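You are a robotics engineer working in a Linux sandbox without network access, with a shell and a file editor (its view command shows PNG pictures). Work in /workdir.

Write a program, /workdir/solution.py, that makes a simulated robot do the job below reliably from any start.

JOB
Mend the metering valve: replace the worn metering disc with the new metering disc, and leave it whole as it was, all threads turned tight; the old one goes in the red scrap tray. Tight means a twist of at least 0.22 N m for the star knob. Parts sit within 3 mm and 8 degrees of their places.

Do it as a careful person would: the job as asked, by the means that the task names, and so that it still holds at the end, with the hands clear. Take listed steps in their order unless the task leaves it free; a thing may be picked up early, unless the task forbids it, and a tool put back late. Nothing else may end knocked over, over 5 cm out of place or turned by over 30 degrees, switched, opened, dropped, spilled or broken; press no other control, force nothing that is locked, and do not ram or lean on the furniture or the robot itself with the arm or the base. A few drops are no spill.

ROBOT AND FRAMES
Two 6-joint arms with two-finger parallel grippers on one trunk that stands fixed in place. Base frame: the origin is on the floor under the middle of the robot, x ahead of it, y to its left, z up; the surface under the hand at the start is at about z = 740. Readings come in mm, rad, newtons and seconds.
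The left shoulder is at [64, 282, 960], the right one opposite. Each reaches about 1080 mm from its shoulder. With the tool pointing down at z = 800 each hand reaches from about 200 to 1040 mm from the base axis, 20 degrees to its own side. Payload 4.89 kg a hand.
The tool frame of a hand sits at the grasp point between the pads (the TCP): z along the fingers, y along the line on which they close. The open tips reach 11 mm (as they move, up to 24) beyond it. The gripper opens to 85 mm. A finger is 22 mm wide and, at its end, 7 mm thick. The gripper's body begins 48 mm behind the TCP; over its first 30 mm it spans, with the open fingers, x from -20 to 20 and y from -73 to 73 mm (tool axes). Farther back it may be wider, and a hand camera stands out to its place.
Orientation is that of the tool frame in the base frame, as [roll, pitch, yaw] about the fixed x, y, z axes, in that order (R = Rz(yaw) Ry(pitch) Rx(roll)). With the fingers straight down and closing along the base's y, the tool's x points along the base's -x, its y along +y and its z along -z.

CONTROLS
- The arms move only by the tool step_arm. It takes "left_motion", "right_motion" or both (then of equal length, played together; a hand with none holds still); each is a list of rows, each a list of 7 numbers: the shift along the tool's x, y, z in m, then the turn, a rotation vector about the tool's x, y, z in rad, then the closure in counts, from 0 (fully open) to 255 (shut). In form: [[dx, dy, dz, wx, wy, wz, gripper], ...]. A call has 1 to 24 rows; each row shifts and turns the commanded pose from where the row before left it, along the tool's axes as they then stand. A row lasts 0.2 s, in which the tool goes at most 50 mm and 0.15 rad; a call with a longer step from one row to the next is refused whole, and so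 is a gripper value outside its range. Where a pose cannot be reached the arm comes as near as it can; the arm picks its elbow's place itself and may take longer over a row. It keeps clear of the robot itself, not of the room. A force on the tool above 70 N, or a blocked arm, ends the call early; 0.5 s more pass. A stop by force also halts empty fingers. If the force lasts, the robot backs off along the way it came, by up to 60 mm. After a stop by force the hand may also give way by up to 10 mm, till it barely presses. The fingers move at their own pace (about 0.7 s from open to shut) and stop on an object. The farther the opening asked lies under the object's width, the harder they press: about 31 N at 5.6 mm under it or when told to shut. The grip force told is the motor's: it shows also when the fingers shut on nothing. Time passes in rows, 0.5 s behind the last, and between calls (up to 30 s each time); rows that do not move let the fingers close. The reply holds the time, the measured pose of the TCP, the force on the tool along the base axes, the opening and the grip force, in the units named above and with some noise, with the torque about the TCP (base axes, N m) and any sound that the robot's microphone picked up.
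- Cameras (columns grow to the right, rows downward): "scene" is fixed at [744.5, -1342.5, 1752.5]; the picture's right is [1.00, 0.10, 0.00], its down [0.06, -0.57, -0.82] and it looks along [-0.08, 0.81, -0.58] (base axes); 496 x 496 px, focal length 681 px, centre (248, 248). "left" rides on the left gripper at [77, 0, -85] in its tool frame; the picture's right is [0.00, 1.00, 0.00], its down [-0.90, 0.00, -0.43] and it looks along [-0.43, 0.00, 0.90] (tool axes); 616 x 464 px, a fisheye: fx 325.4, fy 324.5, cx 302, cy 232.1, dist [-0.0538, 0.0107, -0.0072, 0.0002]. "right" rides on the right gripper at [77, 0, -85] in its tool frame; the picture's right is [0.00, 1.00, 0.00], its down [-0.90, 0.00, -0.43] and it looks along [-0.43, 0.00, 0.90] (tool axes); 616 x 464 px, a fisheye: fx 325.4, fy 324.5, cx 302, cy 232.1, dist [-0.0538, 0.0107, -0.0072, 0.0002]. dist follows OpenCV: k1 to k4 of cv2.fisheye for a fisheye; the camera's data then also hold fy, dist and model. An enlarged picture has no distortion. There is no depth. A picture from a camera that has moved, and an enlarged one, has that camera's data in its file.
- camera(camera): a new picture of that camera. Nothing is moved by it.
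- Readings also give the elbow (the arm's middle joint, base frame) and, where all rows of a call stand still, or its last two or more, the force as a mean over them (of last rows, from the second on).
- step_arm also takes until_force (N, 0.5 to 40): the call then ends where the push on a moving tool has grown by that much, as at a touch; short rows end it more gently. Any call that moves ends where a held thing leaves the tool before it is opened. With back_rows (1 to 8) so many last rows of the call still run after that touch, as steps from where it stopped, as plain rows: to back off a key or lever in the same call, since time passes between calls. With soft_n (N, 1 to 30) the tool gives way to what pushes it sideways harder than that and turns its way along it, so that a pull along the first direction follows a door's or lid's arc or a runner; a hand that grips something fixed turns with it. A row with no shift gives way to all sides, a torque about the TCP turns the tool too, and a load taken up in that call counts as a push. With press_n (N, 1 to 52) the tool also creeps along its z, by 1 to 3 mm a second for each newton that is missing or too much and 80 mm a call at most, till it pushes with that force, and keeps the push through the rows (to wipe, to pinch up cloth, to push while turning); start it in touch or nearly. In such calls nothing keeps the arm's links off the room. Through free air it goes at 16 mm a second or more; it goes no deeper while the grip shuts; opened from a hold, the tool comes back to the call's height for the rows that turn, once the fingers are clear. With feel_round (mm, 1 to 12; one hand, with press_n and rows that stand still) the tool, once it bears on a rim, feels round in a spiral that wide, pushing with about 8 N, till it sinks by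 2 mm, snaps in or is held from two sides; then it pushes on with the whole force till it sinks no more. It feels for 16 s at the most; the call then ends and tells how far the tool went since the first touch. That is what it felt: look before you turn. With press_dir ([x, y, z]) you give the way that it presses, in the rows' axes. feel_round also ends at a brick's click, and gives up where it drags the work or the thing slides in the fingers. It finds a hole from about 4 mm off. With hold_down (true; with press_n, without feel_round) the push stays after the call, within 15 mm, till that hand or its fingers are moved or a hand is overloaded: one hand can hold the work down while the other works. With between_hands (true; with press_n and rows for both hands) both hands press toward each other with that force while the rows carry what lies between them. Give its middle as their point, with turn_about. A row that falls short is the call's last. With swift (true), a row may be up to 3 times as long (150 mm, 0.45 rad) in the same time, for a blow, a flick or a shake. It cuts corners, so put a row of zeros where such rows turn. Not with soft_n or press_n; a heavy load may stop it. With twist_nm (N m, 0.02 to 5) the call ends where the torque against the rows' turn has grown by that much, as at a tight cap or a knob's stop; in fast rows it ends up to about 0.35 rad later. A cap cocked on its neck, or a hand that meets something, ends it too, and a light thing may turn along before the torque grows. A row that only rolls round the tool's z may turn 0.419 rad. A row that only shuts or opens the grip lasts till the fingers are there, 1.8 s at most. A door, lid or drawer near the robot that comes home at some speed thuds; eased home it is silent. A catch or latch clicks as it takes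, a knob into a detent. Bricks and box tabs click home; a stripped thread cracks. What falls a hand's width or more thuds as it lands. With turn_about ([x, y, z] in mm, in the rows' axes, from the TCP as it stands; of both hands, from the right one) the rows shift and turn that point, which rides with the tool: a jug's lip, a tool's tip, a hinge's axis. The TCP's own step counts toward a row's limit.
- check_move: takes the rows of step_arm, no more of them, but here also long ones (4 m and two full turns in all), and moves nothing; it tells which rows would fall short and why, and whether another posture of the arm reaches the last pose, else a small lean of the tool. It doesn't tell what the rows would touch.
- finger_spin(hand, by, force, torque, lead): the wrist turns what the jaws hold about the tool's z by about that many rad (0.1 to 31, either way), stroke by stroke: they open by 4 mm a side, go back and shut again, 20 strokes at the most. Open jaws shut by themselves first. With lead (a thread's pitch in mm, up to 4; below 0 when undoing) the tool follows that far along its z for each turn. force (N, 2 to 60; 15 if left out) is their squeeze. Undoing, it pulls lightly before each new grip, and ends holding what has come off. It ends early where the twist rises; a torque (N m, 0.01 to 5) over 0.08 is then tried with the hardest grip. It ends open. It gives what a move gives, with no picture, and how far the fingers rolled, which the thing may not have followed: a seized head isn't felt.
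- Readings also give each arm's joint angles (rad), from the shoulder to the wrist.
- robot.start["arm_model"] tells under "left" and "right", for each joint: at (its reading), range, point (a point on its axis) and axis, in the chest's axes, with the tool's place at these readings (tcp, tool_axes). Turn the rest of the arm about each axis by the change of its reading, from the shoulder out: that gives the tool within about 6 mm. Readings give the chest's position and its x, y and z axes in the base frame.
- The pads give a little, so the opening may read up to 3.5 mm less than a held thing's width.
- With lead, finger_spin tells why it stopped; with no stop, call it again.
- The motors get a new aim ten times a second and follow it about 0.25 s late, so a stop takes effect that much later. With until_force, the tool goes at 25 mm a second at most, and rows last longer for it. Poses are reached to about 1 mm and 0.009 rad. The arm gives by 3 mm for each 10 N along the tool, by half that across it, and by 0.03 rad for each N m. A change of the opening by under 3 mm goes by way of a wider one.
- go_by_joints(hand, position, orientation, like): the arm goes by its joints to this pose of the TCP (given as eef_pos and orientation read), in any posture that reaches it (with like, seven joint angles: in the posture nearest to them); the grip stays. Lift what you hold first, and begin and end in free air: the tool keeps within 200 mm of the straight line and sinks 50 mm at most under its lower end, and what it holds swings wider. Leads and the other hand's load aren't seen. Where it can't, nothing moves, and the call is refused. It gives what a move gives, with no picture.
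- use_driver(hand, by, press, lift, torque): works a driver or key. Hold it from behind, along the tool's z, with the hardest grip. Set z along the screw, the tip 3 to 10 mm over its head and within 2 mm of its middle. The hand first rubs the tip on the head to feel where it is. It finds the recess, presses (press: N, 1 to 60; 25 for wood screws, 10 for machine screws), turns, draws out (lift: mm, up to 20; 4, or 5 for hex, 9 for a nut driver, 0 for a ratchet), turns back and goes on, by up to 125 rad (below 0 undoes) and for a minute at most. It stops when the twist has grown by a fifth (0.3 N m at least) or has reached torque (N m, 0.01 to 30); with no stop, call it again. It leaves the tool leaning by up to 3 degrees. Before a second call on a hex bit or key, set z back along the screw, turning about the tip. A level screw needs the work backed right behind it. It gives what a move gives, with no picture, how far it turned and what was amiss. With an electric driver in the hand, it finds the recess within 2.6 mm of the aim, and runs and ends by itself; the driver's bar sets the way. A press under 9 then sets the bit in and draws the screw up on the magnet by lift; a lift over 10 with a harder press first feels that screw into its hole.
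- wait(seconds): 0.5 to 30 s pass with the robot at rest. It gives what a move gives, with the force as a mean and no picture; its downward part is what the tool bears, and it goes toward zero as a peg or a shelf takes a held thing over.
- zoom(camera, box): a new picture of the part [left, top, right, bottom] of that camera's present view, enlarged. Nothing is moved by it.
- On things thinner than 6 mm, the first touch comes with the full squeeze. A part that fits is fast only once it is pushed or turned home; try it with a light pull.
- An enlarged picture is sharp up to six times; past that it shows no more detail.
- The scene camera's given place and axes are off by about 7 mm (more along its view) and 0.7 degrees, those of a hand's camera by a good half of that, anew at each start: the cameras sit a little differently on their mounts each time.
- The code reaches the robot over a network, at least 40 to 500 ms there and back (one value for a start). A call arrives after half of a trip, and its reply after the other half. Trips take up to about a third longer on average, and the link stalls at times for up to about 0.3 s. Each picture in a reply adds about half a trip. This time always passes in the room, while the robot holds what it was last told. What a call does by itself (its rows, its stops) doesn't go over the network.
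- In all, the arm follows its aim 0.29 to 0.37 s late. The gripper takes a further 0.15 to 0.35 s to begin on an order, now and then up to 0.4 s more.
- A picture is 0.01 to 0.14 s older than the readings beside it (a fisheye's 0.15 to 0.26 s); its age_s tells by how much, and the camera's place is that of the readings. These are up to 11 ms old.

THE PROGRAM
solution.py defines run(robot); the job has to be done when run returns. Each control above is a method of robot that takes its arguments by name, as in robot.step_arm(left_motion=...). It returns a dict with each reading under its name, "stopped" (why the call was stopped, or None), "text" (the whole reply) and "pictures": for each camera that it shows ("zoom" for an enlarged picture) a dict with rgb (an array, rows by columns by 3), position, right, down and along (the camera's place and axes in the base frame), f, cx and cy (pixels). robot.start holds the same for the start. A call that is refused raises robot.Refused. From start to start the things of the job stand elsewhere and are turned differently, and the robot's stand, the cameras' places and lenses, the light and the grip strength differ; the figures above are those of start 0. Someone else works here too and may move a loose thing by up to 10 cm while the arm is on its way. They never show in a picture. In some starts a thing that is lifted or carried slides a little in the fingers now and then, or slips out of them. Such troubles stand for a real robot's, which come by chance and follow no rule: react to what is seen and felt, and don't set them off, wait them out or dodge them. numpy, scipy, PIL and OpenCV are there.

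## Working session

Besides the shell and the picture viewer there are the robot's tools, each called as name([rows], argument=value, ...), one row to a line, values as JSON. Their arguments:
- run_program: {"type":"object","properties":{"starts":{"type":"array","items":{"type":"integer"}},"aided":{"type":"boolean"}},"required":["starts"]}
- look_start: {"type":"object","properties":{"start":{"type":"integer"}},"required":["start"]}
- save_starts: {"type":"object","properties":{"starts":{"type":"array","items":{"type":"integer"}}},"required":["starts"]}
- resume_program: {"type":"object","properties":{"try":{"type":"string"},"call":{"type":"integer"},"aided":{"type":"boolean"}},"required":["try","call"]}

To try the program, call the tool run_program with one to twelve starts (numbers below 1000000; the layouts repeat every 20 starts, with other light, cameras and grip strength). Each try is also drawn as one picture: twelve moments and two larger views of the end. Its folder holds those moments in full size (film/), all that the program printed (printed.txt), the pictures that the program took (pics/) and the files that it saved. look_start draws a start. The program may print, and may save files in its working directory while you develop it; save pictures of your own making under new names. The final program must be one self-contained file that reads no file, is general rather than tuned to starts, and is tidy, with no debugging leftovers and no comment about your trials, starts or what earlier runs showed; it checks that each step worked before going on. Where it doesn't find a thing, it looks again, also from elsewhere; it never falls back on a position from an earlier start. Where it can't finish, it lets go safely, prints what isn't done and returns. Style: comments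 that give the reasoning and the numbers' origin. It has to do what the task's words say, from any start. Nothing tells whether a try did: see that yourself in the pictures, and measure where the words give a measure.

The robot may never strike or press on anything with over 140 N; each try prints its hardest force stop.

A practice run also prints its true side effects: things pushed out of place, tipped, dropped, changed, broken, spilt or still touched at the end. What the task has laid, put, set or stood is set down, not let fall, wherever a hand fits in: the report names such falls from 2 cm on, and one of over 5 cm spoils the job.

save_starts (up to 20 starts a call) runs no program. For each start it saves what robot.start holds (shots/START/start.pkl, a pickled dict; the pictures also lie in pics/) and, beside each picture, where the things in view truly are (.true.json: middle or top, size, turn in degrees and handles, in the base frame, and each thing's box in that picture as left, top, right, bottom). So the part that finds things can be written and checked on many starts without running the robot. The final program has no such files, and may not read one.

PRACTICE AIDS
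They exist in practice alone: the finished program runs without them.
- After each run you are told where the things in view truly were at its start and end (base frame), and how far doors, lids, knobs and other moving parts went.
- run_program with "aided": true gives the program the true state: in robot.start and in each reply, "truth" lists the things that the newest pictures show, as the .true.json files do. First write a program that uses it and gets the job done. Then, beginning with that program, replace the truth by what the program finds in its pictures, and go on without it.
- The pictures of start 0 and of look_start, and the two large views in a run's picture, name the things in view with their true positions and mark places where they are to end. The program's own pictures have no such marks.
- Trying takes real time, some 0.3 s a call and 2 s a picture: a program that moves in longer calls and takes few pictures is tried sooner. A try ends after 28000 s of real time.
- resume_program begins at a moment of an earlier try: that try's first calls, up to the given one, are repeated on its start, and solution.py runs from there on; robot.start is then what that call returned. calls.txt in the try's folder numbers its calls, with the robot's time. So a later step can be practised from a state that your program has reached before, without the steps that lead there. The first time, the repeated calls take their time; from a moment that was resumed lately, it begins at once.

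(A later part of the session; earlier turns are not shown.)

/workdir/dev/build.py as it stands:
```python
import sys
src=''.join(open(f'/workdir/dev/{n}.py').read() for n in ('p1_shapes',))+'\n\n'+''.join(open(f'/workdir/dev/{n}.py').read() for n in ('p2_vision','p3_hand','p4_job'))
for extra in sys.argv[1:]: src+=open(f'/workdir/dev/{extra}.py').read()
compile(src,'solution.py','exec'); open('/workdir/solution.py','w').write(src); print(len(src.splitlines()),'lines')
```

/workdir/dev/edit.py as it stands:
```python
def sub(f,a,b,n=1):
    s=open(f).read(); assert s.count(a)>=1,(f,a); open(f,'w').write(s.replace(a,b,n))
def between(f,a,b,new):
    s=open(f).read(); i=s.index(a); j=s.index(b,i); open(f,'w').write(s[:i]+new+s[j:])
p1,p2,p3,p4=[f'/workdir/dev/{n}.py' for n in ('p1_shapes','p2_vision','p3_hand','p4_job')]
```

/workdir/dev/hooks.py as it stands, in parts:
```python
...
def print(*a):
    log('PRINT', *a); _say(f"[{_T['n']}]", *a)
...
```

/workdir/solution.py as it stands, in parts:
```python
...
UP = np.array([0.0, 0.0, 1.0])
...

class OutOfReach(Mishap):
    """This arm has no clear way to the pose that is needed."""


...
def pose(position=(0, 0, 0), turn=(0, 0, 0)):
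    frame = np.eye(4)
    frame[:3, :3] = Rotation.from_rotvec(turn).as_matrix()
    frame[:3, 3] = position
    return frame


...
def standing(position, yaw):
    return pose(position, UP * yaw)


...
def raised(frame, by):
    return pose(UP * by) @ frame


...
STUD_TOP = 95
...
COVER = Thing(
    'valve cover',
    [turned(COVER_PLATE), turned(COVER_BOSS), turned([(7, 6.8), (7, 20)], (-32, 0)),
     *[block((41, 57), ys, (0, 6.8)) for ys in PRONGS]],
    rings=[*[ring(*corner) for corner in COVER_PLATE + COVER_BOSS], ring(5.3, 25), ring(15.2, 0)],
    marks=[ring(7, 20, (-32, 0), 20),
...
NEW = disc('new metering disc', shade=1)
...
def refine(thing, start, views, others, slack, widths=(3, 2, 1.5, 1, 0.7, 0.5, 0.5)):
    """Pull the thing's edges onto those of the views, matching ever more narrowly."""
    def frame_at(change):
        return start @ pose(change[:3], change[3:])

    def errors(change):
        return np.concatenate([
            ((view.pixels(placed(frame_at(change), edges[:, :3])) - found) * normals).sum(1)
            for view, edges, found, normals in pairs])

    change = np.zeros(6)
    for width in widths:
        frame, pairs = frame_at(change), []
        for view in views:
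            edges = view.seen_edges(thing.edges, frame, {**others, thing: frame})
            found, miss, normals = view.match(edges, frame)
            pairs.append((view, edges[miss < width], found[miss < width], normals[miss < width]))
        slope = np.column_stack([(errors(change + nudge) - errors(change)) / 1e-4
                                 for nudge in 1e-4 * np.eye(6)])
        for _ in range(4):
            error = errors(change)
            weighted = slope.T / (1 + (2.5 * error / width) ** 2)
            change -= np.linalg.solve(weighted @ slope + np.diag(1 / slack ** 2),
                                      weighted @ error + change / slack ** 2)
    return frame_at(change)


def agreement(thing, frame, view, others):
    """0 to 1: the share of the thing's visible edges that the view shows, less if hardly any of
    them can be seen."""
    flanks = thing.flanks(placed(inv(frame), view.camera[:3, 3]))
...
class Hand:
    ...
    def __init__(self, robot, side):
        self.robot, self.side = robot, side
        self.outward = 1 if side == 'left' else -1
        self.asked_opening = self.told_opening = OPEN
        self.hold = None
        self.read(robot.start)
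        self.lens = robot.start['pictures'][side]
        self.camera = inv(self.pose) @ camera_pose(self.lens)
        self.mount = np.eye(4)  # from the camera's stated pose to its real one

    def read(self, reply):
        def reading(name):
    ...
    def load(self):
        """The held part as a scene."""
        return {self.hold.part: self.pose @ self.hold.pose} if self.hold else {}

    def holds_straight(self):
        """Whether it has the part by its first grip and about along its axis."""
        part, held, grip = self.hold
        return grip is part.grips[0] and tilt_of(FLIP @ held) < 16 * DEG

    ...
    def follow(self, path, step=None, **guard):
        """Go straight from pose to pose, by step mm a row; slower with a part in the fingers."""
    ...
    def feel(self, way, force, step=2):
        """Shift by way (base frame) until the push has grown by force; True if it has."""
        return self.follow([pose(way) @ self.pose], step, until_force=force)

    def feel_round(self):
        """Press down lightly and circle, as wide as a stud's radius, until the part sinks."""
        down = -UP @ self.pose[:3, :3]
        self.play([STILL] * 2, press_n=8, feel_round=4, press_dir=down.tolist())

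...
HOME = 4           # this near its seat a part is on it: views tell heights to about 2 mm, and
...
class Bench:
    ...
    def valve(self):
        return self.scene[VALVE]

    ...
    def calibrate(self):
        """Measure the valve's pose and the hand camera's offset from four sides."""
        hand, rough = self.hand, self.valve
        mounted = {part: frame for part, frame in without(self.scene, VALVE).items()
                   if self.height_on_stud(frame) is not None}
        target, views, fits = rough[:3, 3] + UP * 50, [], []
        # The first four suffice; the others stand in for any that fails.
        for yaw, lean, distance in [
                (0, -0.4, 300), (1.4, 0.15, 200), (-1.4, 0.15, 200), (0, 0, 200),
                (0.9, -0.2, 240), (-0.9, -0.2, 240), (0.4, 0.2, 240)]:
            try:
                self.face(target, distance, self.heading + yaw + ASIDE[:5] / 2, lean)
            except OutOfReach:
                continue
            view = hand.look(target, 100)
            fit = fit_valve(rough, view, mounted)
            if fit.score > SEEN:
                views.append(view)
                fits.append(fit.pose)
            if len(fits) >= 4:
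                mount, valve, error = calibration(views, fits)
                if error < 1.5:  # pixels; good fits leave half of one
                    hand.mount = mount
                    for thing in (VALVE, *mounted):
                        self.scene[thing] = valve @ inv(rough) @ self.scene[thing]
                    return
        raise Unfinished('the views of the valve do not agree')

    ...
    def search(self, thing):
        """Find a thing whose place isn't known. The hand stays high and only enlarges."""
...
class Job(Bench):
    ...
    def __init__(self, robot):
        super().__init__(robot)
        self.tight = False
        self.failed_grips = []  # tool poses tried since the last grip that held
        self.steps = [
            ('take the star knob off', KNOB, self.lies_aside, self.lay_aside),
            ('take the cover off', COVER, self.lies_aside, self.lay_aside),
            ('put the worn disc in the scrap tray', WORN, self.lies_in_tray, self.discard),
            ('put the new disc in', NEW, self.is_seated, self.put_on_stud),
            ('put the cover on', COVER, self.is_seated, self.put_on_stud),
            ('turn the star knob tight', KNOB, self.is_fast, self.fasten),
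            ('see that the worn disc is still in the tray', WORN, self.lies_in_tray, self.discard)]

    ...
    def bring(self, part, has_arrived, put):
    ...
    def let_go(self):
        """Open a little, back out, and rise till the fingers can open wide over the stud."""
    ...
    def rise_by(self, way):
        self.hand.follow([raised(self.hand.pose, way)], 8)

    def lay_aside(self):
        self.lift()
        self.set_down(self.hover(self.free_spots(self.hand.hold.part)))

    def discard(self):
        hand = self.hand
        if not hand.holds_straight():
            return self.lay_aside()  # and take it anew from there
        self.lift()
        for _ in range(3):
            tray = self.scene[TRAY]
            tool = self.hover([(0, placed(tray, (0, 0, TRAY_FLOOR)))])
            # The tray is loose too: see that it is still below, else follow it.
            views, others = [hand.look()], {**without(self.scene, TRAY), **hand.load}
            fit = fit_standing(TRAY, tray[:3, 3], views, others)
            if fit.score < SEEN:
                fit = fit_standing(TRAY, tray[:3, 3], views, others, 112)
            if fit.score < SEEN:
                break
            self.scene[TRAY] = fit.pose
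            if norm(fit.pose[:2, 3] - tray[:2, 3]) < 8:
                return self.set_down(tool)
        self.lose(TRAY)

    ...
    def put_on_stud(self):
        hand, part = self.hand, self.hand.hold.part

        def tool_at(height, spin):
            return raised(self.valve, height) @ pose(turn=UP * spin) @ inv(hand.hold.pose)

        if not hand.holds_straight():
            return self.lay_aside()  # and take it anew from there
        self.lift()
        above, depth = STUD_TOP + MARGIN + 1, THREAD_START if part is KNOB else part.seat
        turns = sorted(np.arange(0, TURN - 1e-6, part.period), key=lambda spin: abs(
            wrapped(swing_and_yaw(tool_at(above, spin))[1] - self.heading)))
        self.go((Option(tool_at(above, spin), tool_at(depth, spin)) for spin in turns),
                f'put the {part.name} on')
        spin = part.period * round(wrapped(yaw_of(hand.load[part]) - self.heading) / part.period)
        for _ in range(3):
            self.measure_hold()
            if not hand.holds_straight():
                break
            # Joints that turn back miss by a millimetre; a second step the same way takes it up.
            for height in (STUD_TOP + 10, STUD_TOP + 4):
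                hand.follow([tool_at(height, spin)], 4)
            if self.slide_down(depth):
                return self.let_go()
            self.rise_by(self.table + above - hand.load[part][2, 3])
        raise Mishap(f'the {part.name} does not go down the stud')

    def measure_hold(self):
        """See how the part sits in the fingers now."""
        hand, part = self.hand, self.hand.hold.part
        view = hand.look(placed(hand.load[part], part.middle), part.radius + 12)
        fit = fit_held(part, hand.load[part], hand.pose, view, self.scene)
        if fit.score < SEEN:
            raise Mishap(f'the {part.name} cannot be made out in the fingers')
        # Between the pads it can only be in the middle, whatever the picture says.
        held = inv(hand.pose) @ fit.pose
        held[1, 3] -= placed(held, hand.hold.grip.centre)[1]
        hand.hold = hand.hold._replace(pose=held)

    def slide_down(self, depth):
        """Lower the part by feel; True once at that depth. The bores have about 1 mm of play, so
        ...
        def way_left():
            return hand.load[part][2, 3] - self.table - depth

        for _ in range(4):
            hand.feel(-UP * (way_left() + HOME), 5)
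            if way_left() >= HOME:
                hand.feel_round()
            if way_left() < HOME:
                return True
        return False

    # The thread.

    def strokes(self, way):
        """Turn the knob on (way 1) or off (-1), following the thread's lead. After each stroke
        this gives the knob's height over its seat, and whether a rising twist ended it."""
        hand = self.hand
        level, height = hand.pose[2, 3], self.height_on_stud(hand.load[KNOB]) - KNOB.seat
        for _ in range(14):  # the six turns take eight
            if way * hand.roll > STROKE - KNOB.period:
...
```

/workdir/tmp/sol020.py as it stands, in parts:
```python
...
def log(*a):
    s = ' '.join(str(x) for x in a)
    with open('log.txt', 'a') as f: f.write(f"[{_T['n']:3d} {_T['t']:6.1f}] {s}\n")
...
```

```bash
cd /workdir; cat > tmp/e.py <<'EOF'
exec(open('/workdir/dev/edit.py').read())
sub(p1, '''class OutOfReach(Mishap):''', '''class Stuck(Mishap):
    """The held part does not go down the stud."""


class OutOfReach(Mishap):''')
sub(p3, '''        self.mount = np.eye(4)  # from the camera's stated pose to its real one
''', '''        self.mount = np.eye(4)  # from the camera's stated pose to its real one
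        self.stud_offset = np.zeros(3)  # from where it sees the stud to where it has felt it
''')
sub(p4, '''                    hand.mount = mount
''', '''                    hand.mount, hand.stud_offset = mount, np.zeros(3)
''')
sub(p4, "('put the cover on', COVER, self.is_seated, self.put_on_stud)", "('put the cover on', COVER, self.is_seated, self.close_valve)")
sub(p4, '''            return raised(self.valve, height) @ pose(turn=UP * spin) @ inv(hand.hold.pose)
''', '''            frame = pose(hand.stud_offset) @ self.valve @ standing(UP * height, spin)
            return frame @ inv(hand.hold.pose)
''')
between(p4, '''        for _ in range(3):
            self.measure_hold()''', '''    def measure_hold''', '''        self.measure_hold()
        if not hand.holds_straight():
            return self.lay_aside()
        # Joints that turn back miss by a millimetre; a second step the same way takes it up.
        for height in (STUD_TOP + 10, STUD_TOP + 4):
            hand.follow([tool_at(height, spin)], 4)
        if not self.slide_down(depth):
            self.rise_by(self.table + above - hand.load[part][2, 3])
            raise Stuck(f'the {part.name} does not go down the stud')
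        if part is NEW:  # its bore fits the stud most closely, so the others are aimed by it
            hand.stud_offset[:2] = hand.load[part][:2, 3] - self.valve[:2, 3]
        self.let_go()

    def close_valve(self):
        """A cover that gets stuck rubs on the disc's hub and may turn it, so that is seen to."""
        try:
            self.put_on_stud()
        except Stuck:
            self.lay_aside()
            self.bring(NEW, self.is_seated, self.put_on_stud)
            raise

''')
between(p4, '''        for _ in range(4):
            hand.feel(-UP * (way_left()''', '''    # The thread.''', '''        for _ in range(4):
            hand.feel(-UP * (way_left() + HOME), 5)
            touch = way_left()
            if touch >= HOME:
                hand.feel_round()
            # Circling that hasn't helped only turns the part in the fingers if it goes on.
            if way_left() < HOME or way_left() > touch - 4:
                break
        return way_left() < HOME

''')
EOF
python tmp/e.py; python dev/build.py; awk 'length>100' solution.py; sed -n '/def put_on_stud/,/# The thread/p' solution.py; grep -h -A3 "feel_round" runs/02[3-7]*/log.txt | grep "slide_down" | wc -l; python - <<'EOF'
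import glob,re,numpy as np
for f in sorted(glob.glob('/workdir/runs/0[12]*/log.txt')):
    L=open(f).read().split('\n'); prev=None; ev=[]
    for l in L:
        m=re.search(r'> bring (.*)',l)
        if m: part=m.group(1)
        if '< measure_hold' in l: ev=[]
        p=re.search(r' p\[([^\]]*)\]',l)
        if p:
            p=np.array(eval(p.group(1)))
            if 'feel_round' in l: ev.append(round(float(prev[2]-p[2]),1))
            prev=p
        m=re.search(r'< slide_down (\w+)',l)
        if m and (len(ev)>1 or (ev and 'knob' in part and f>'/workdir/runs/025')): print(f.split('/')[3][:3]+f.split('/')[3][9:],part[:6],m.group(1),ev,end='; ')
EOF
```

```text
1558 lines
    def put_on_stud(self):
        hand, part = self.hand, self.hand.hold.part

        def tool_at(height, spin):
            frame = pose(hand.stud_offset) @ self.valve @ standing(UP * height, spin)
            return frame @ inv(hand.hold.pose)

        if not hand.holds_straight():
            return self.lay_aside()  # and take it anew from there
        self.lift()
        above, depth = STUD_TOP + MARGIN + 1, THREAD_START if part is KNOB else part.seat
        turns = sorted(np.arange(0, TURN - 1e-6, part.period), key=lambda spin: abs(
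            wrapped(swing_and_yaw(tool_at(above, spin))[1] - self.heading)))
        self.go((Option(tool_at(above, spin), tool_at(depth, spin)) for spin in turns),
                f'put the {part.name} on')
        spin = part.period * round(wrapped(yaw_of(hand.load[part]) - self.heading) / part.period)
        self.measure_hold()
        if not hand.holds_straight():
            return self.lay_aside()
        # Joints that turn back miss by a millimetre; a second step the same way takes it up.
        for height in (STUD_TOP + 10, STUD_TOP + 4):
            hand.follow([tool_at(height, spin)], 4)
        if not self.slide_down(depth):
            self.rise_by(self.table + above - hand.load[part][2, 3])
            raise Stuck(f'the {part.name} does not go down the stud')
        if part is NEW:  # its bore fits the stud most closely, so the others are aimed by it
            hand.stud_offset[:2] = hand.load[part][:2, 3] - self.valve[:2, 3]
        self.let_go()

    def close_valve(self):
        """A cover that gets stuck rubs on the disc's hub and may turn it, so that is seen to."""
        try:
            self.put_on_stud()
        except Stuck:
            self.lay_aside()
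            self.bring(NEW, self.is_seated, self.put_on_stud)
            raise

    def measure_hold(self):
        """See how the part sits in the fingers now."""
        hand, part = self.hand, self.hand.hold.part
        view = hand.look(placed(hand.load[part], part.middle), part.radius + 12)
        fit = fit_held(part, hand.load[part], hand.pose, view, self.scene)
        if fit.score < SEEN:
            raise Mishap(f'the {part.name} cannot be made out in the fingers')
        # Between the pads it can only be in the middle, whatever the picture says.
        held = inv(hand.pose) @ fit.pose
        held[1, 3] -= placed(held, hand.hold.grip.centre)[1]
        hand.hold = hand.hold._replace(pose=held)

    def slide_down(self, depth):
        """Lower the part by feel; True once at that depth. The bores have about 1 mm of play, so
        it may come to rest on the stud's top, on its shoulder and on the guide pin."""
        hand, part = self.hand, self.hand.hold.part

        def way_left():
            return hand.load[part][2, 3] - self.table - depth

        for _ in range(4):
            hand.feel(-UP * (way_left() + HOME), 5)
            touch = way_left()
            if touch >= HOME:
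                hand.feel_round()
            # Circling that hasn't helped only turns the part in the fingers if it goes on.
            if way_left() < HOME or way_left() > touch - 4:
                break
        return way_left() < HOME

    # The thread.
34
02517 star k True [10.7]; 02553 star k True [10.0]; 02557 star k True [10.8]; 02760 star k True [9.6]; 02762 star k True [10.6]; 02766 star k True [10.5]; 02767 star k True [9.9]; 
```

```bash
cd /workdir && ls && ls dev && wc -l solution.py dev/p*.py && ls runs | tail -5 && cat dev/build.py
```

```text
__pycache__
dev
ex.py
lib0.py
meas.py
mont.py
ortho_scene.py
pics
pm.py
runs
shots
solution.py
start0
tmp
build.py
cases.py
dims.py
dims2.py
drops.py
edit.py
faults.py
harness.py
hooks.py
p1_shapes.py
p2_vision.py
p3_hand.py
p4_job.py
replay.py
t_across.py
t_cal.py
t_cases.py
t_fit.py
t_held.py
t_leaf.py
t_lying.py
t_meas.py
t_one.py
t_seat.py
t_start.py
  1558 solution.py
   383 dev/p1_shapes.py
   356 dev/p2_vision.py
   153 dev/p3_hand.py
   664 dev/p4_job.py
  3114 total
028_start79
028_start80
028_start81
028_start82
028_start83
import sys
src=''.join(open(f'/workdir/dev/{n}.py').read() for n in ('p1_shapes',))+'\n\n'+''.join(open(f'/workdir/dev/{n}.py').read() for n in ('p2_vision','p3_hand','p4_job'))
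for extra in sys.argv[1:]: src+=open(f'/workdir/dev/{extra}.py').read()
compile(src,'solution.py','exec'); open('/workdir/solution.py','w').write(src); print(len(src.splitlines()),'lines')
```

```bash
cd /workdir && cat dev/p4_job.py
```

```text
# ------------------------------------------------------------------------------------------ job

HIGH = 350         # over the table: clear of all that stands on it (the leaflet has 265)
MARGIN = 15        # kept from all things on the way
CARRY = 38         # a carried part's height over the table: it clears a 32 mm disc
SPARE_WIDTH = 14   # the fingers open this much wider than a part
APPROACH = 45      # the straight last stretch to a grip
HOME = 4           # this near its seat a part is on it: views tell heights to about 2 mm, and
#                    the next place where it can rest is 7 mm (the knob) or 14 mm higher
STROKE = 150 * DEG  # the wrist's roll either way; it has 170, and 300 in all suits a hexagon
SNUG = 0.13        # N m: the knob has met its seat; while it runs it takes 0.04
TIGHT = 0.4        # N m: safely over the 0.22 asked for; the thread bears more than 1
ATTEMPTS = 12

# Overviews: the point aimed at (in the valve's frame), the hand's yaw and its lean.
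STATIONS = [((100, 0, 50), 0, 0.2), ((0, 140, 50), 0.8, -0.1), ((0, -140, 50), -0.8, -0.1),
            ((-120, 0, 50), 0, -0.3)]

# A way to do something: the pose to travel to, the pose to go on to by feel, the grip to open for.
Option = namedtuple('Option', 'goal end grip', defaults=(None, None))

# Where a grip's centre may lie on the pads: off their middle line, and behind their tips.
# Leaning fingers reach a low part only with a corner.
BITES = [(0, 10), (0, 7), (0, 4), (0, 2), (8, 7), (-8, 7), (8, 4), (-8, 4)]

# Turns of the hand to try, if the yaw that is wished for won't do.
ASIDE = np.array([0, 0.45, -0.45, 0.9, -0.9, 1.35, -1.35, 1.9, -1.9, 2.5, -2.5])


class Bench:
    """What is known of the table, and how a hand gets about over it and looks at it."""

    def __init__(self, robot):
        self.hand, self.spare = Hand(robot, 'left'), Hand(robot, 'right')
        self.scene = {}       # thing -> pose, for all that is known and not in the hand
        self.last_seen = {}   # thing -> where on the table to look for it first
        self.missed_at = defaultdict(list)  # thing -> where a close look did not find it
        self.overview = None

    @property
    def valve(self):
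        return self.scene[VALVE]

    @property
    def table(self):
        return self.valve[2, 3] if self.scene else TABLE

    @property
    def heading(self):
        return yaw_of(self.valve)

    def foot_of(self, thing, frame):
        return np.append(placed(frame, thing.middle)[:2], self.table)

    def height_on_stud(self, frame):
        """How high a part sits on the stud; None if it is not on it."""
        x, y, z = placed(inv(self.valve), frame[:3, 3])
        return z if np.hypot(x, y) < 5 and z < STUD_TOP and tilt_of(frame) < 20 * DEG else None

    def is_well_on_stud(self, frame):
        """Whether the stud runs through the part, rather than the part being perched on it."""
        height = self.height_on_stud(frame)
        return height is not None and height < STUD_TOP - 6 and tilt_of(frame) < 12 * DEG

    # Getting about.

    def route(self, goal):
        """The straight way to goal, lifted over whatever is in it."""
        hand = self.hand

        def is_free(tool):
            if hand.hold:
                skin = placed(tool @ hand.hold.pose, hand.hold.part.skin)
                if skin[:, 2].min() < self.table + CARRY or clearance(self.scene, skin) < MARGIN:
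                    return False
            return hand.clearance(self.scene, tool, max(hand.opening, hand.asked_opening)) > MARGIN

        stations = hand.line_to(goal)
        lifts = [next((lift for lift in range(0, HIGH, 8) if is_free(raised(tool, lift))), HIGH)
                 for tool in stations]
        # Each station rises as far as its neighbours do, so the legs between them are free too.
        return [*map(raised, stations, ndimage.maximum_filter1d(lifts, 3)), goal]

    def go(self, options, purpose):
        """Travel to the first option that is in reach, and give it."""
        hand = self.hand
        for option in itertools.islice(options, 100):
            path = self.route(option.goal)
            if hand.reaches(path + ([] if option.end is None else [option.end])):
                if option.grip:
                    hand.asked_opening = option.grip.width + SPARE_WIDTH
                hand.follow(path)
                if norm(hand.pose[:3, 3] - option.goal[:3, 3]) > 6:
                    raise OutOfReach(f'the arm fell short of the place to {purpose}')
                return option
        raise OutOfReach(f'the {hand.side} arm has no clear way to {purpose}')

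    def rise(self, hand):
        hand.follow([raised(hand.pose, max(0, self.table + HIGH - hand.pose[2, 3]))])

    def rest(self, hand):
        """Beside the shoulder, out of the other arm's way."""
        self.rise(hand)
        hand.follow(hand.line_to(fingers_down((400, 550 * hand.outward, self.table + HIGH), 0)))

    def face(self, target, distance, yaws, lean=0.0, sights=None, others=None):
        """Aim the camera at target from one of the yaws, so that others hide few of the sights.
        Where the arm lacks room or reach, it leans or backs away."""
        hand = self.hand

        def options():
            choices = grid(range(len(yaws)), (0, 0.25, -0.25, 0.5), (0, 70, 140), (0, 0.4, 0.8))
            for rank, tip, back, hidden in choices[np.argsort(abs(choices) @ [0.2, 1.5, 0.006, 5])]:
                tool = hand.aimed_at(target, distance + back, yaws[int(rank)], lean + tip)
                eye = (tool @ hand.camera)[:3, 3]
                if sights is not None and in_sight(others, sights, eye).mean() < 0.8 - hidden:
                    continue
                if hand.clearance(self.scene, tool, OPEN) > MARGIN + 5:
                    yield Option(tool)

        self.go(options(), 'look')

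    # Looking.

    def survey(self):
        """Find the valve, choose the arm for it, and find all else that is in the way."""
        valve = self.find_valve()
        self.scene = {VALVE: valve, **{part: raised(valve, part.seat) for part in (COVER, KNOB)}}
        # The arm that comes in from the valve's front has the leaflet behind its work.
        self.hand, self.spare = sorted((self.hand, self.spare), key=lambda hand: abs(
            wrapped(hand.bearing(valve[:3, 3]) - self.heading)))
        self.rest(self.spare)
        self.rise(self.hand)
        for _ in self.overviews():
            if LEAFLET in self.scene:
                break
        self.calibrate()
        self.scene[WORN] = raised(self.valve, WORN.seat)
        for thing in (TRAY, NEW):
            self.scene[thing] = self.search(thing)

    def find_valve(self):
        """Look from where the hands are, then from farther in and out."""
        for lookout in (None, (520, 170), (380, 330), (650, 380)):
            fits = []
            for hand in (self.hand, self.spare):
                if lookout:
                    self.rise(hand)
                    place = (lookout[0], lookout[1] * hand.outward, TABLE + HIGH + 30)
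                    hand.follow(hand.line_to(fingers_down(place, -0.5 * hand.outward)))
                below = np.append(hand.pose[:2, 3], TABLE)
                for spot in likely_spots(CLOSED_VALVE, hand.look(), below, {})[:2]:
                    view = hand.look(spot + UP * 30, 150)
                    fits.append(fit_standing(CLOSED_VALVE, spot, [view], {}, 56, LEVEL))
            if fits and best(fits).score > SEEN:
                return standing(best(fits).pose[:3, 3], yaw_of(best(fits).pose))
        raise Unfinished('the valve is nowhere to be seen')

    def calibrate(self):
        """Measure the valve's pose and the hand camera's offset from four sides."""
        hand, rough = self.hand, self.valve
        mounted = {part: frame for part, frame in without(self.scene, VALVE).items()
                   if self.height_on_stud(frame) is not None}
        target, views, fits = rough[:3, 3] + UP * 50, [], []
        # The first four suffice; the others stand in for any that fails.
        for yaw, lean, distance in [
                (0, -0.4, 300), (1.4, 0.15, 200), (-1.4, 0.15, 200), (0, 0, 200),
                (0.9, -0.2, 240), (-0.9, -0.2, 240), (0.4, 0.2, 240)]:
            try:
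                self.face(target, distance, self.heading + yaw + ASIDE[:5] / 2, lean)
            except OutOfReach:
                continue
            view = hand.look(target, 100)
            fit = fit_valve(rough, view, mounted)
            if fit.score > SEEN:
                views.append(view)
                fits.append(fit.pose)
            if len(fits) >= 4:
                mount, valve, error = calibration(views, fits)
                if error < 1.5:  # pixels; good fits leave half of one
                    hand.mount, hand.stud_offset = mount, np.zeros(3)
                    for thing in (VALVE, *mounted):
                        self.scene[thing] = valve @ inv(rough) @ self.scene[thing]
                    return
        raise Unfinished('the views of the valve do not agree')

    def overviews(self):
        """Views from high up, from each station in reach. Each notes where the leaflet stands."""
        for aim, yaw, lean in STATIONS:
            try:
                self.face(placed(self.valve, aim), 400, self.heading + yaw + ASIDE, lean)
            except OutOfReach:
                continue
            self.overview = self.hand.look()
            fit = fit_leaflet(self.overview, without(self.scene, LEAFLET))
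            if fit.score > SEEN:
                self.scene[LEAFLET] = fit.pose
            yield self.overview

    def search(self, thing):
        """Find a thing whose place isn't known. The hand stays high and only enlarges."""
        centre, fits = self.valve[:3, 3], []
        for view in self.overviews():
            spots = sorted(likely_spots(thing, view, centre, self.scene),
                           key=lambda spot: -fit_standing(thing, spot, [view], self.scene).score)
            places = [(spot, 32) for spot in spots[:3]]
            if thing in self.last_seen:
                # On the valve a part makes no patch of its own, so that place is tried anyway.
                places = [*places[:1], (self.last_seen[thing], 52), *places[1:], (centre, 80)]
            for spot, reach in places:
                close = self.hand.look(spot + UP * 20, thing.radius + reach + 10)
                fit = fit_loose(thing, spot, [close], self.scene, reach)
                if fit.score > SEEN:
                    # Where it was missed before there may be a lookalike, such as the empty valve.
                    foot = self.foot_of(thing, fit.pose)
                    misses = sum(norm(foot - old) < 20 for old in self.missed_at[thing])
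                    fits.append(Fit(fit.score * 0.7 ** misses, fit.pose))
                    if fits[-1].score > pass_mark(thing):
                        return fit.pose
        if fits:
            return best(fits).pose  # a close look will tell
        raise Unfinished(f'the {thing.name} is nowhere to be seen')

    def find(self, thing):
        """Measure a thing's pose from close by and from two sides."""
        hand = self.hand
        if thing not in self.scene:
            self.scene[thing] = self.search(thing)
        guess, others = self.scene[thing], without(self.scene, thing)
        target, sights = placed(guess, thing.middle), placed(guess, thing.skin[::10])
        sights = sights[sights[:, 2] >= target[2]]
        yaws, views = self.heading - 0.45 + ASIDE, []
        for _ in range(2):
            self.face(target, 190 + thing.radius, yaws, 0, sights, others)
            views.append(hand.look(target, thing.radius + 30))
            yaws = swing_and_yaw(hand.pose)[1] + ASIDE[3:]
        fit = fit_loose(thing, self.foot_of(thing, guess), views, others)
        if fit.score < pass_mark(thing):
            self.lose(thing)
        self.scene[thing] = fit.pose
        return fit.pose

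    def review(self):
        """Measure anew all that lies loose: it may have been pushed or moved."""
        for thing in (TRAY, KNOB, COVER, WORN, NEW):
            if thing not in self.scene or self.height_on_stud(self.scene[thing]) is None:
                try:
                    self.find(thing)
                except Mishap:
                    self.scene[thing] = self.search(thing)

    def forget(self, thing):
        """Have it searched for anew, beginning where it was."""
        if thing in self.scene:
            self.last_seen[thing] = self.foot_of(thing, self.scene.pop(thing))

    def lose(self, thing):
        self.forget(thing)
        self.missed_at[thing].append(self.last_seen[thing])
        raise Mishap(f'the {thing.name} is no longer where it was')

    def free_spots(self, part):
        """Places near the valve to lay a part aside, as (cost, place), cheapest first."""
        view, spots, room = self.overview, [], part.radius + 25
        for distance in (120, 145, 170, 195):
            for local in ring(distance, 0, count=24)[:, :3]:
                spot = placed(self.valve, local)
                if gaps(self.scene, spot[None] + UP * 10)[0] < room:
                    continue
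                # Bare table shows no edges: neither things nor its own rim.
                radius = view.picture['f'] * room / norm(spot - view.camera[:3, 3])
                clutter = (norm(view.edges - view.pixels(spot), axis=1) < radius).sum() / 30
                unseen = 1 - view.shows(spot + ring(room, 1)[:, :3], self.scene).mean()
                crowding = 1 - gaps(without(self.scene, VALVE), spot[None] + UP * 10)[0] / 100
                # A knob that falls on the valve rolls far, so it is kept on the side that faces
                # away from the table's edge. The others go where the arm has most room.
                side = -local[0] / 60 if part is KNOB else abs(local[0]) / 200
                spots.append((clutter + 2 * unseen + 3 * crowding + distance / 100 + side, spot))
        return sorted(spots, key=lambda spot: spot[0])[:12]


class Job(Bench):
    """The handling of the parts."""

    def __init__(self, robot):
        super().__init__(robot)
        self.tight = False
        self.failed_grips = []  # tool poses tried since the last grip that held
        self.steps = [
            ('take the star knob off', KNOB, self.lies_aside, self.lay_aside),
            ('take the cover off', COVER, self.lies_aside, self.lay_aside),
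            ('put the worn disc in the scrap tray', WORN, self.lies_in_tray, self.discard),
            ('put the new disc in', NEW, self.is_seated, self.put_on_stud),
            ('put the cover on', COVER, self.is_seated, self.close_valve),
            ('turn the star knob tight', KNOB, self.is_fast, self.fasten),
            ('see that the worn disc is still in the tray', WORN, self.lies_in_tray, self.discard)]

    def work(self):
        self.survey()
        while self.steps:
            self.bring(*self.steps[0][1:])
< truncated lines 304-354 >
...+ 4 and gap > 20

    def lies_in_tray(self, part, frame):
        skin = placed(inv(self.find(TRAY)) @ frame, part.skin)
        return (abs(skin[:, :2]) < TRAY_INSIDE + 2).all() and skin[:, 2].min() < TRAY_FLOOR + 4

    def is_seated(self, part, frame):
        """Home on the stud, and well within the task's 8 degrees; the knob may point any way."""
        height = self.height_on_stud(frame)
        askew = part is not KNOB and abs(wrapped(yaw_of(frame) - self.heading, part.period))
        return (height is not None and abs(height - part.seat) < HOME
                and max(askew, tilt_of(frame)) < 5 * DEG)

    def is_fast(self, part, frame):
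        return self.tight and self.is_seated(part, frame)

    # Gripping and letting go.

    def grasps(self, part, frame):
        """The clear ways to grip the part, best first."""
        choices = []
        for grip in part.grips:
            for spin, lean in grid(np.arange(0, TURN - 1e-6, grip.step), span(np.pi, 10 * DEG)):
                tool = frame @ pose(grip.centre) @ fingers_down((0, 0, 0), spin, lean)
                if tilt_of(tool @ FLIP) < 62 * DEG:
                    swing, yaw = swing_and_yaw(tool)
                    # A fallen part is gripped half way to its axis, so that the wrist can right
                    # it, and so that it then hangs from the fingers. Spin 0 has the pads on the
                    # knob's flats and beside the cover's port.
                    ahead = placed(inv(tool) @ frame, part.middle)[2]
                    failures = sum(abs(tool[:3, 1] @ old[:3, 1]) > 0.9 for old in self.failed_grips)
                    cost = (norm(swing) ** 2 + max(0, abs(lean + 10 * DEG) - 25 * DEG) ** 2
                            + 0.1 * abs(lean) + 0.1 * max(0, -ahead - 10)
                            + 0.6 * (grip is not part.grips[0]) + 0.25 * failures
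                            + 0.3 * abs(wrapped(spin, part.period)).clip(0, 1)
                            + 0.08 * abs(wrapped(yaw - self.heading)))
                    for aside, depth in BITES:
                        choices.append((cost + 0.015 * (10 - depth) + 0.025 * abs(aside), tool,
                                        grip, (aside, 0, depth - tip_reach(grip.width))))
        for _, tool, grip, bite in sorted(choices, key=lambda choice: choice[0]):
            tool = tool @ pose(bite)
            before = tool @ pose((0, 0, -APPROACH))
            if all(self.hand.clearance({**self.scene, part: frame}, at, grip.width + extra) > 1.4
                   for at, extra in ((tool, SPARE_WIDTH), (tool, 6), (before, SPARE_WIDTH))):
                yield Option(before, tool, grip)

    def grip(self, part):
        hand, frame = self.hand, self.scene[part]
        if part is KNOB and self.is_well_on_stud(frame):
            frame = standing([*self.valve[:2, 3], frame[2, 3]], yaw_of(frame))
        elif tilt_of(frame) < 4 * DEG:  # no more than the fit's own error
            frame = standing(frame[:3, 3], yaw_of(frame))
        _, tool, grip = self.go(self.grasps(part, frame), f'grip the {part.name}')
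        # A last look: the part may have been moved while the arm was on its way.
        view = hand.look(placed(frame, part.middle), part.radius + 15)
        others = without(self.scene, part)
        fit = best_fit(part, [frame], [view], others, FREE / 10, by_colour=False)
        if fit.score < SEEN or norm(fit.pose[:3, 3] - frame[:3, 3]) > 4:
            self.lose(part)
        self.failed_grips.append(tool)
        if hand.follow([tool], 4, until_force=6):
            raise Blocked(f'the fingers met something on their way to the {part.name}')
        if norm(hand.pose[:3, 3] - tool[:3, 3]) > 6:
            raise OutOfReach(f'the arm fell short of the {part.name}')
        hand.shut()
        if not -5 < hand.opening - grip.width < 3:  # the pads give by up to 3.5 mm
            raise Mishap(f'the fingers did not close on the {part.name}')
        self.failed_grips.clear()
        hand.hold = Hold(part, inv(hand.pose) @ frame, grip)
        del self.scene[part]

    def let_go(self):
        """Open a little, back out, and rise till the fingers can open wide over the stud."""
        hand = self.hand
        self.scene.update(hand.load)
        hand.hold = None
        if hand.asked_opening == 0 and hand.opening > 3:
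            hand.asked_opening = hand.opening + SPARE_WIDTH
        back = hand.pose @ pose((0, 0, -APPROACH))
        hand.follow([back, raised(back, max(0, self.table + STUD_TOP + 30 - back[2, 3]))], 15)
        hand.asked_opening = OPEN

    def lift(self):
        """Straight up: off the stud, or clear of what the part lay on."""
        hand, part = self.hand, self.hand.hold.part
        way = 15
        if self.height_on_stud(hand.load[part]) is not None:
            if part is KNOB:
                self.unscrew()
            way = STUD_TOP + MARGIN + 1 - self.height_on_stud(hand.load[part])
        if hand.feel(UP * way, 15, 4):
            raise Mishap(f'the {part.name} is caught')

    # Setting down.

    def hover(self, spots):
        """Carry the part over one of the spots, as upright as the wrist can hold it there.
        Gives the tool's pose for the part at rest."""
        hand = self.hand
        part, held, _ = hand.hold

        def options():
            choices, yaw = [], swing_and_yaw(hand.pose)[1]
            for lean, turn in grid(span(70 * DEG, 5 * DEG), ASIDE):
                tool = fingers_down((0, 0, 0), yaw + turn, lean)
                frame = tool @ held
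                lowest = [*placed(frame, part.middle)[:2], placed(frame, part.skin)[:, 2].min()]
                # Past 100 degrees it would fall on its back again. It is then laid flat, but
                # turned, so that the next grip can come from another side.
                tilt = min(tilt_of(frame), 100 * DEG)
                cost = 12 * tilt + 2 * abs(lean) + 0.5 * abs(turn - 1.5 * (tilt == 100 * DEG))
                choices += [(cost + extra, pose(spot - lowest) @ tool) for extra, spot in spots]
            for _, tool in sorted(choices, key=lambda choice: choice[0]):
                if hand.clearance(self.scene, tool, hand.opening + SPARE_WIDTH) > 0.5:
                    yield Option(raised(tool, CARRY + 2), tool)

        return self.go(options(), f'set the {part.name} down').end

    def set_down(self, tool):
        """Lower by feel. A part that has slid in the fingers touches up to 14 mm early."""
        hand = self.hand
        touched = hand.feel(UP * (tool[2, 3] - 8 - hand.pose[2, 3]), 3)
        if not touched or hand.pose[2, 3] > tool[2, 3] + 14:
            self.rise_by(CARRY)
            self.overview = hand.look()  # so that another place is chosen
            raise Mishap(f'the {hand.hold.part.name} did not meet the ground where it should')
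        self.let_go()

    def rise_by(self, way):
        self.hand.follow([raised(self.hand.pose, way)], 8)

    def lay_aside(self):
        self.lift()
        self.set_down(self.hover(self.free_spots(self.hand.hold.part)))

    def discard(self):
        hand = self.hand
        if not hand.holds_straight():
            return self.lay_aside()  # and take it anew from there
        self.lift()
        for _ in range(3):
            tray = self.scene[TRAY]
            tool = self.hover([(0, placed(tray, (0, 0, TRAY_FLOOR)))])
            # The tray is loose too: see that it is still below, else follow it.
            views, others = [hand.look()], {**without(self.scene, TRAY), **hand.load}
            fit = fit_standing(TRAY, tray[:3, 3], views, others)
            if fit.score < SEEN:
                fit = fit_standing(TRAY, tray[:3, 3], views, others, 112)
            if fit.score < SEEN:
                break
            self.scene[TRAY] = fit.pose
            if norm(fit.pose[:2, 3] - tray[:2, 3]) < 8:
                return self.set_down(tool)
        self.lose(TRAY)

    # Work at the stud.

    def put_on_stud(self):
        hand, part = self.hand, self.hand.hold.part

        def tool_at(height, spin):
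            frame = pose(hand.stud_offset) @ self.valve @ standing(UP * height, spin)
            return frame @ inv(hand.hold.pose)

        if not hand.holds_straight():
            return self.lay_aside()  # and take it anew from there
        self.lift()
        above, depth = STUD_TOP + MARGIN + 1, THREAD_START if part is KNOB else part.seat
        turns = sorted(np.arange(0, TURN - 1e-6, part.period), key=lambda spin: abs(
            wrapped(swing_and_yaw(tool_at(above, spin))[1] - self.heading)))
        self.go((Option(tool_at(above, spin), tool_at(depth, spin)) for spin in turns),
                f'put the {part.name} on')
        spin = part.period * round(wrapped(yaw_of(hand.load[part]) - self.heading) / part.period)
        self.measure_hold()
        if not hand.holds_straight():
            return self.lay_aside()
        # Joints that turn back miss by a millimetre; a second step the same way takes it up.
        for height in (STUD_TOP + 10, STUD_TOP + 4):
            hand.follow([tool_at(height, spin)], 4)
        if not self.slide_down(depth):
            self.rise_by(self.table + above - hand.load[part][2, 3])
            raise Stuck(f'the {part.name} does not go down the stud')
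        if part is NEW:  # its bore fits the stud most closely, so the others are aimed by it
            hand.stud_offset[:2] = hand.load[part][:2, 3] - self.valve[:2, 3]
        self.let_go()

    def close_valve(self):
        """A cover that gets stuck rubs on the disc's hub and may turn it, so that is seen to."""
        try:
            self.put_on_stud()
        except Stuck:
            self.lay_aside()
            self.bring(NEW, self.is_seated, self.put_on_stud)
            raise

    def measure_hold(self):
        """See how the part sits in the fingers now."""
        hand, part = self.hand, self.hand.hold.part
        view = hand.look(placed(hand.load[part], part.middle), part.radius + 12)
        fit = fit_held(part, hand.load[part], hand.pose, view, self.scene)
        if fit.score < SEEN:
            raise Mishap(f'the {part.name} cannot be made out in the fingers')
        # Between the pads it can only be in the middle, whatever the picture says.
        held = inv(hand.pose) @ fit.pose
        held[1, 3] -= placed(held, hand.hold.grip.centre)[1]
        hand.hold = hand.hold._replace(pose=held)

    def slide_down(self, depth):
        """Lower the part by feel; True once at that depth. The bores have about 1 mm of play, so
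        it may come to rest on the stud's top, on its shoulder and on the guide pin."""
        hand, part = self.hand, self.hand.hold.part

        def way_left():
            return hand.load[part][2, 3] - self.table - depth

        for _ in range(4):
            hand.feel(-UP * (way_left() + HOME), 5)
            touch = way_left()
            if touch >= HOME:
                hand.feel_round()
            # Circling that hasn't helped only turns the part in the fingers if it goes on.
            if way_left() < HOME or way_left() > touch - 4:
                break
        return way_left() < HOME

    # The thread.

    def strokes(self, way):
        """Turn the knob on (way 1) or off (-1), following the thread's lead. After each stroke
        this gives the knob's height over its seat, and whether a rising twist ended it."""
        hand = self.hand
        level, height = hand.pose[2, 3], self.height_on_stud(hand.load[KNOB]) - KNOB.seat
        for _ in range(14):  # the six turns take eight
            if way * hand.roll > STROKE - KNOB.period:
                self.regrip(-way * STROKE, level)
            start = hand.roll
            angle = way * STROKE - start
            # Quick rows overrun a stop by 20 degrees, so the last turns go slowly.
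            step = 0.15 if way > 0 and height < HOME else 0.4
            guard = {'twist_nm': SNUG} if way > 0 else {}
            stopped = hand.turn(angle, angle / TURN * PITCH, step, **guard)
            sunk = (hand.roll - start) / TURN * PITCH
            level, height = level - sunk, height - sunk
            yield height, stopped
        raise Mishap('the star knob does not follow its thread')

    def regrip(self, towards, level):
        """Open, roll the wrist back by whole sixths of a turn, and shut again at that level."""
        hand = self.hand
        hold, hand.hold = hand.hold, None
        hand.asked_opening = hold.grip.width + SPARE_WIDTH
        sixths = int((towards - hand.roll) / KNOB.period * 1.02)
        hand.turn(sixths * KNOB.period, hand.pose[2, 3] - level)
        hand.shut()
        hand.hold = hold

    def is_on_thread(self):
        """A light pull: a free knob comes along."""
        return self.hand.feel(UP * 5, 5, 1.3)

    def unscrew(self):
        self.tight = False
        if self.is_on_thread():
            for height, _ in self.strokes(-1):
                if height > THREAD_START - KNOB.seat - 2 and not self.is_on_thread():
                    break

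    def fasten(self):
        hand = self.hand
        if not self.is_well_on_stud(hand.load[KNOB]):
            return self.put_on_stud()  # the next round grips it square to the stud
        hand.feel(-UP * 4, 3, 1)
        for count, (height, stopped) in enumerate(self.strokes(1)):
            if stopped and self.nudge() > SNUG:  # else it was only a jolt
                # A knob that binds high up is not forced, but taken off and set on anew.
                return self.tighten() if height < HOME else self.put_on_stud()
            if count == 1 and not stopped and not self.is_on_thread():
                return self.put_on_stud()

    def nudge(self):
        """Turn on by 4 degrees and give the twist that it took. It has to be read at once:
        while the hand stands still, the pads creep and the twist fades."""
        if self.hand.roll > STROKE + 10 * DEG:
            self.regrip(0, self.hand.pose[2, 3])
        self.hand.turn(4 * DEG, 0)
        return self.hand.twist

    def tighten(self):
        """On its seat the knob's twist grows by about 0.08 N m with each nudge. Pads that bear
        on its points slip off them first, so it may take many more than five."""
        twists = [self.hand.twist]
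        while len(twists) < 2 or min(twists[-2:]) < TIGHT:
            if len(twists) > 20:
                raise Mishap('the star knob does not get tight')
            twists.append(self.nudge())
        self.tight = True
        self.let_go()


def run(robot):
    job = Job(robot)
    try:
        job.work()
        print('The new disc is in, the valve is closed and the worn disc is in the scrap tray.')
    except (Unfinished, Mishap, robot.Refused) as reason:
        print(f'Giving up: {reason}. Not done:', '; '.join(step[0] for step in job.steps))
    try:
        job.get_clear()
        job.rest(job.hand)
    except (Mishap, robot.Refused) as reason:
        print(f'The hand is not back at rest: {reason}')
```

```bash
cd /workdir && cat dev/p3_hand.py
```

```text
# --------------------------------------------------------------------------------------- moving

OPEN = 85  # the fingers' widest opening
MAX_ROWS = 24
STILL = [0] * 6

# A part in the fingers: its pose in the tool frame and the grip by which it was taken.
Hold = namedtuple('Hold', 'part pose grip')


def row_between(start, end):
    step = inv(start) @ end
    return [*step[:3, 3] / 1000, *turn_of(step)]


class Hand:
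    """One arm with its gripper and camera."""

    def __init__(self, robot, side):
        self.robot, self.side = robot, side
        self.outward = 1 if side == 'left' else -1
        self.asked_opening = self.told_opening = OPEN
        self.hold = None
        self.read(robot.start)
        self.lens = robot.start['pictures'][side]
        self.camera = inv(self.pose) @ camera_pose(self.lens)
        self.mount = np.eye(4)  # from the camera's stated pose to its real one
        self.stud_offset = np.zeros(3)  # from where it sees the stud to where it has felt it

    def read(self, reply):
        def reading(name):
            return np.array(reply[f'{self.side}_{name}'])

        self.pose = pose(reading('eef_pos'),
                         Rotation.from_euler('xyz', reading('orientation')).as_rotvec())
        self.opening = float(reading('grip_width'))
        # Roll and twist count clockwise from above; the two arms' joints mirror each other.
        self.roll = -self.outward * reading('joint angles')[-1]
        self.twist = -reading('wrist_torque') @ self.pose[:3, 2]

    @property
    def load(self):
        """The held part as a scene."""
        return {self.hold.part: self.pose @ self.hold.pose} if self.hold else {}

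    def holds_straight(self):
        """Whether it has the part by its first grip and about along its axis."""
        part, held, grip = self.hold
        return grip is part.grips[0] and tilt_of(FLIP @ held) < 16 * DEG

    def motion(self, rows):
        closure = round(255 * max(0, 1 - self.asked_opening / OPEN))
        return {f'{self.side}_motion': [[*map(float, row), closure] for row in rows]}

    def play(self, rows, **guard):
        """Run the rows; True if the guard (until_force or twist_nm) ended them. If another
        opening has been asked for, the fingers move first."""
        if self.asked_opening != self.told_opening:
            rows, self.told_opening = [STILL, *rows], self.asked_opening
        for first in range(0, len(rows), MAX_ROWS):
            reply = self.robot.step_arm(**self.motion(rows[first:first + MAX_ROWS]), **guard)
            self.read(reply)
            stopped = reply['stopped']
            if self.hold and (self.opening < self.hold.grip.width / 2
                              or 'left the tool' in (stopped or '')):
                part, self.hold = self.hold.part, None
                raise Slip(f'the {part.name} slipped out of the fingers')
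            if stopped and not guard:
                raise Mishap(f'the arm was stopped: {stopped}')
            if stopped:
                return True
        return False

    def shut(self):
        self.asked_opening = 0
        self.play([STILL])

    def follow(self, path, step=None, **guard):
        """Go straight from pose to pose, by step mm a row; slower with a part in the fingers."""
        step = step or (25 if self.hold else 45)
        rows = []
        for start, end in zip([self.pose, *path], path):
            leg = inv(start) @ end
            shift, turn = leg[:3, 3], turn_of(leg)
            count = int(max(norm(shift) / step, norm(turn) / 0.14)) + 1
            poses = [pose(share * shift, share * turn) for share in np.linspace(0, 1, count + 1)]
            rows += map(row_between, poses, poses[1:])
        # A picture may be a quarter of a second old, so the arm is left to come to rest.
        return self.play(rows if guard else rows + [STILL] * 2, **guard)

    def feel(self, way, force, step=2):
        """Shift by way (base frame) until the push has grown by force; True if it has."""
        return self.follow([pose(way) @ self.pose], step, until_force=force)

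    def feel_round(self):
        """Press down lightly and circle, as wide as a stud's radius, until the part sinks."""
        down = -UP @ self.pose[:3, :3]
        self.play([STILL] * 2, press_n=8, feel_round=4, press_dir=down.tolist())

    def turn(self, angle, advance, step=0.4, **guard):
        """Roll the wrist, clockwise from above, and go on along the tool meanwhile."""
        count = int(abs(angle) / step) + 1
        return self.play([[0, 0, advance / count / 1000, 0, 0, angle / count]] * count, **guard)

    def bearing(self, point):
        """The way the arm points to reach there, from its shoulder at (64, +-282)."""
        return np.arctan2(point[1] - 282 * self.outward, point[0] - 64)

    def line_to(self, goal):
        """Poses from here to goal. The wrist rolls less than half a turn either way from the
        arm's bearing, so it must take the way round that passes through that bearing."""
        ends = []
        for tool, roll in ((self.pose, self.roll), (goal, 0)):
            swing, yaw = swing_and_yaw(tool)
            near = self.bearing(tool[:3, 3]) - roll
            ends.append([*tool[:3, 3], *swing, near + wrapped(yaw - near)])
        change = np.subtract(*ends)
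        count = min(int(max(norm(change[:3]) / 22, norm(change[3:]) / 0.27)) + 2, MAX_ROWS - 4)
        return [pose(x[:3], x[3:6]) @ pose(turn=UP * x[6]) @ FLIP
                for x in np.linspace(*ends, count)]

    def reaches(self, path):
        rows = map(row_between, [self.pose, *path], path)
        return 'fall short' not in self.robot.check_move(**self.motion(rows))['text']

    def clearance(self, scene, tool, opening):
        """How far the hand at that pose, and the two wrist joints above it, are from the scene."""
        points = placed(tool, np.vstack([gripper(round(opening)).skin, FITTINGS]))
        # From the arm's model: the second joint lies back and outward from the first, and both
        # are about 130 mm thick.
        wrist = placed(tool, (0, 0, -242))
        left = standing(wrist, self.bearing(wrist))[:3, 1]
        back = np.cross(left, tool[:3, 2])
        joints = np.array([wrist, wrist + 100 * back / norm(back) + 127 * self.outward * left])
        return min(clearance(scene, points), clearance(scene, joints, 100) - 65)

    def aimed_at(self, target, distance, yaw, lean):
        """The tool pose that has the target in the middle of the picture."""
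        tool = fingers_down((0, 0, 0), yaw, lean)
        return pose(target - placed(tool @ self.camera, (0, 0, distance))) @ tool

    def look(self, target=None, radius=None):
        """A view of all, or an enlarged one of that radius round the target."""
        if target is None:
            return View(self.robot.camera(camera=self.side)['pictures'][self.side], self)
        camera = self.pose @ self.camera @ self.mount
        half = min(self.lens['f'] * radius / norm(target - camera[:3, 3]), 220)
        size = np.array(np.shape(self.lens['rgb'])[1::-1])
        middle = np.clip(project(self.lens, camera, target), half, size - half)
        box = [int(edge) for edge in (*(middle - half), *(middle + half))]
        return View(self.robot.zoom(camera=self.side, box=box)['pictures']['zoom'], self)
```

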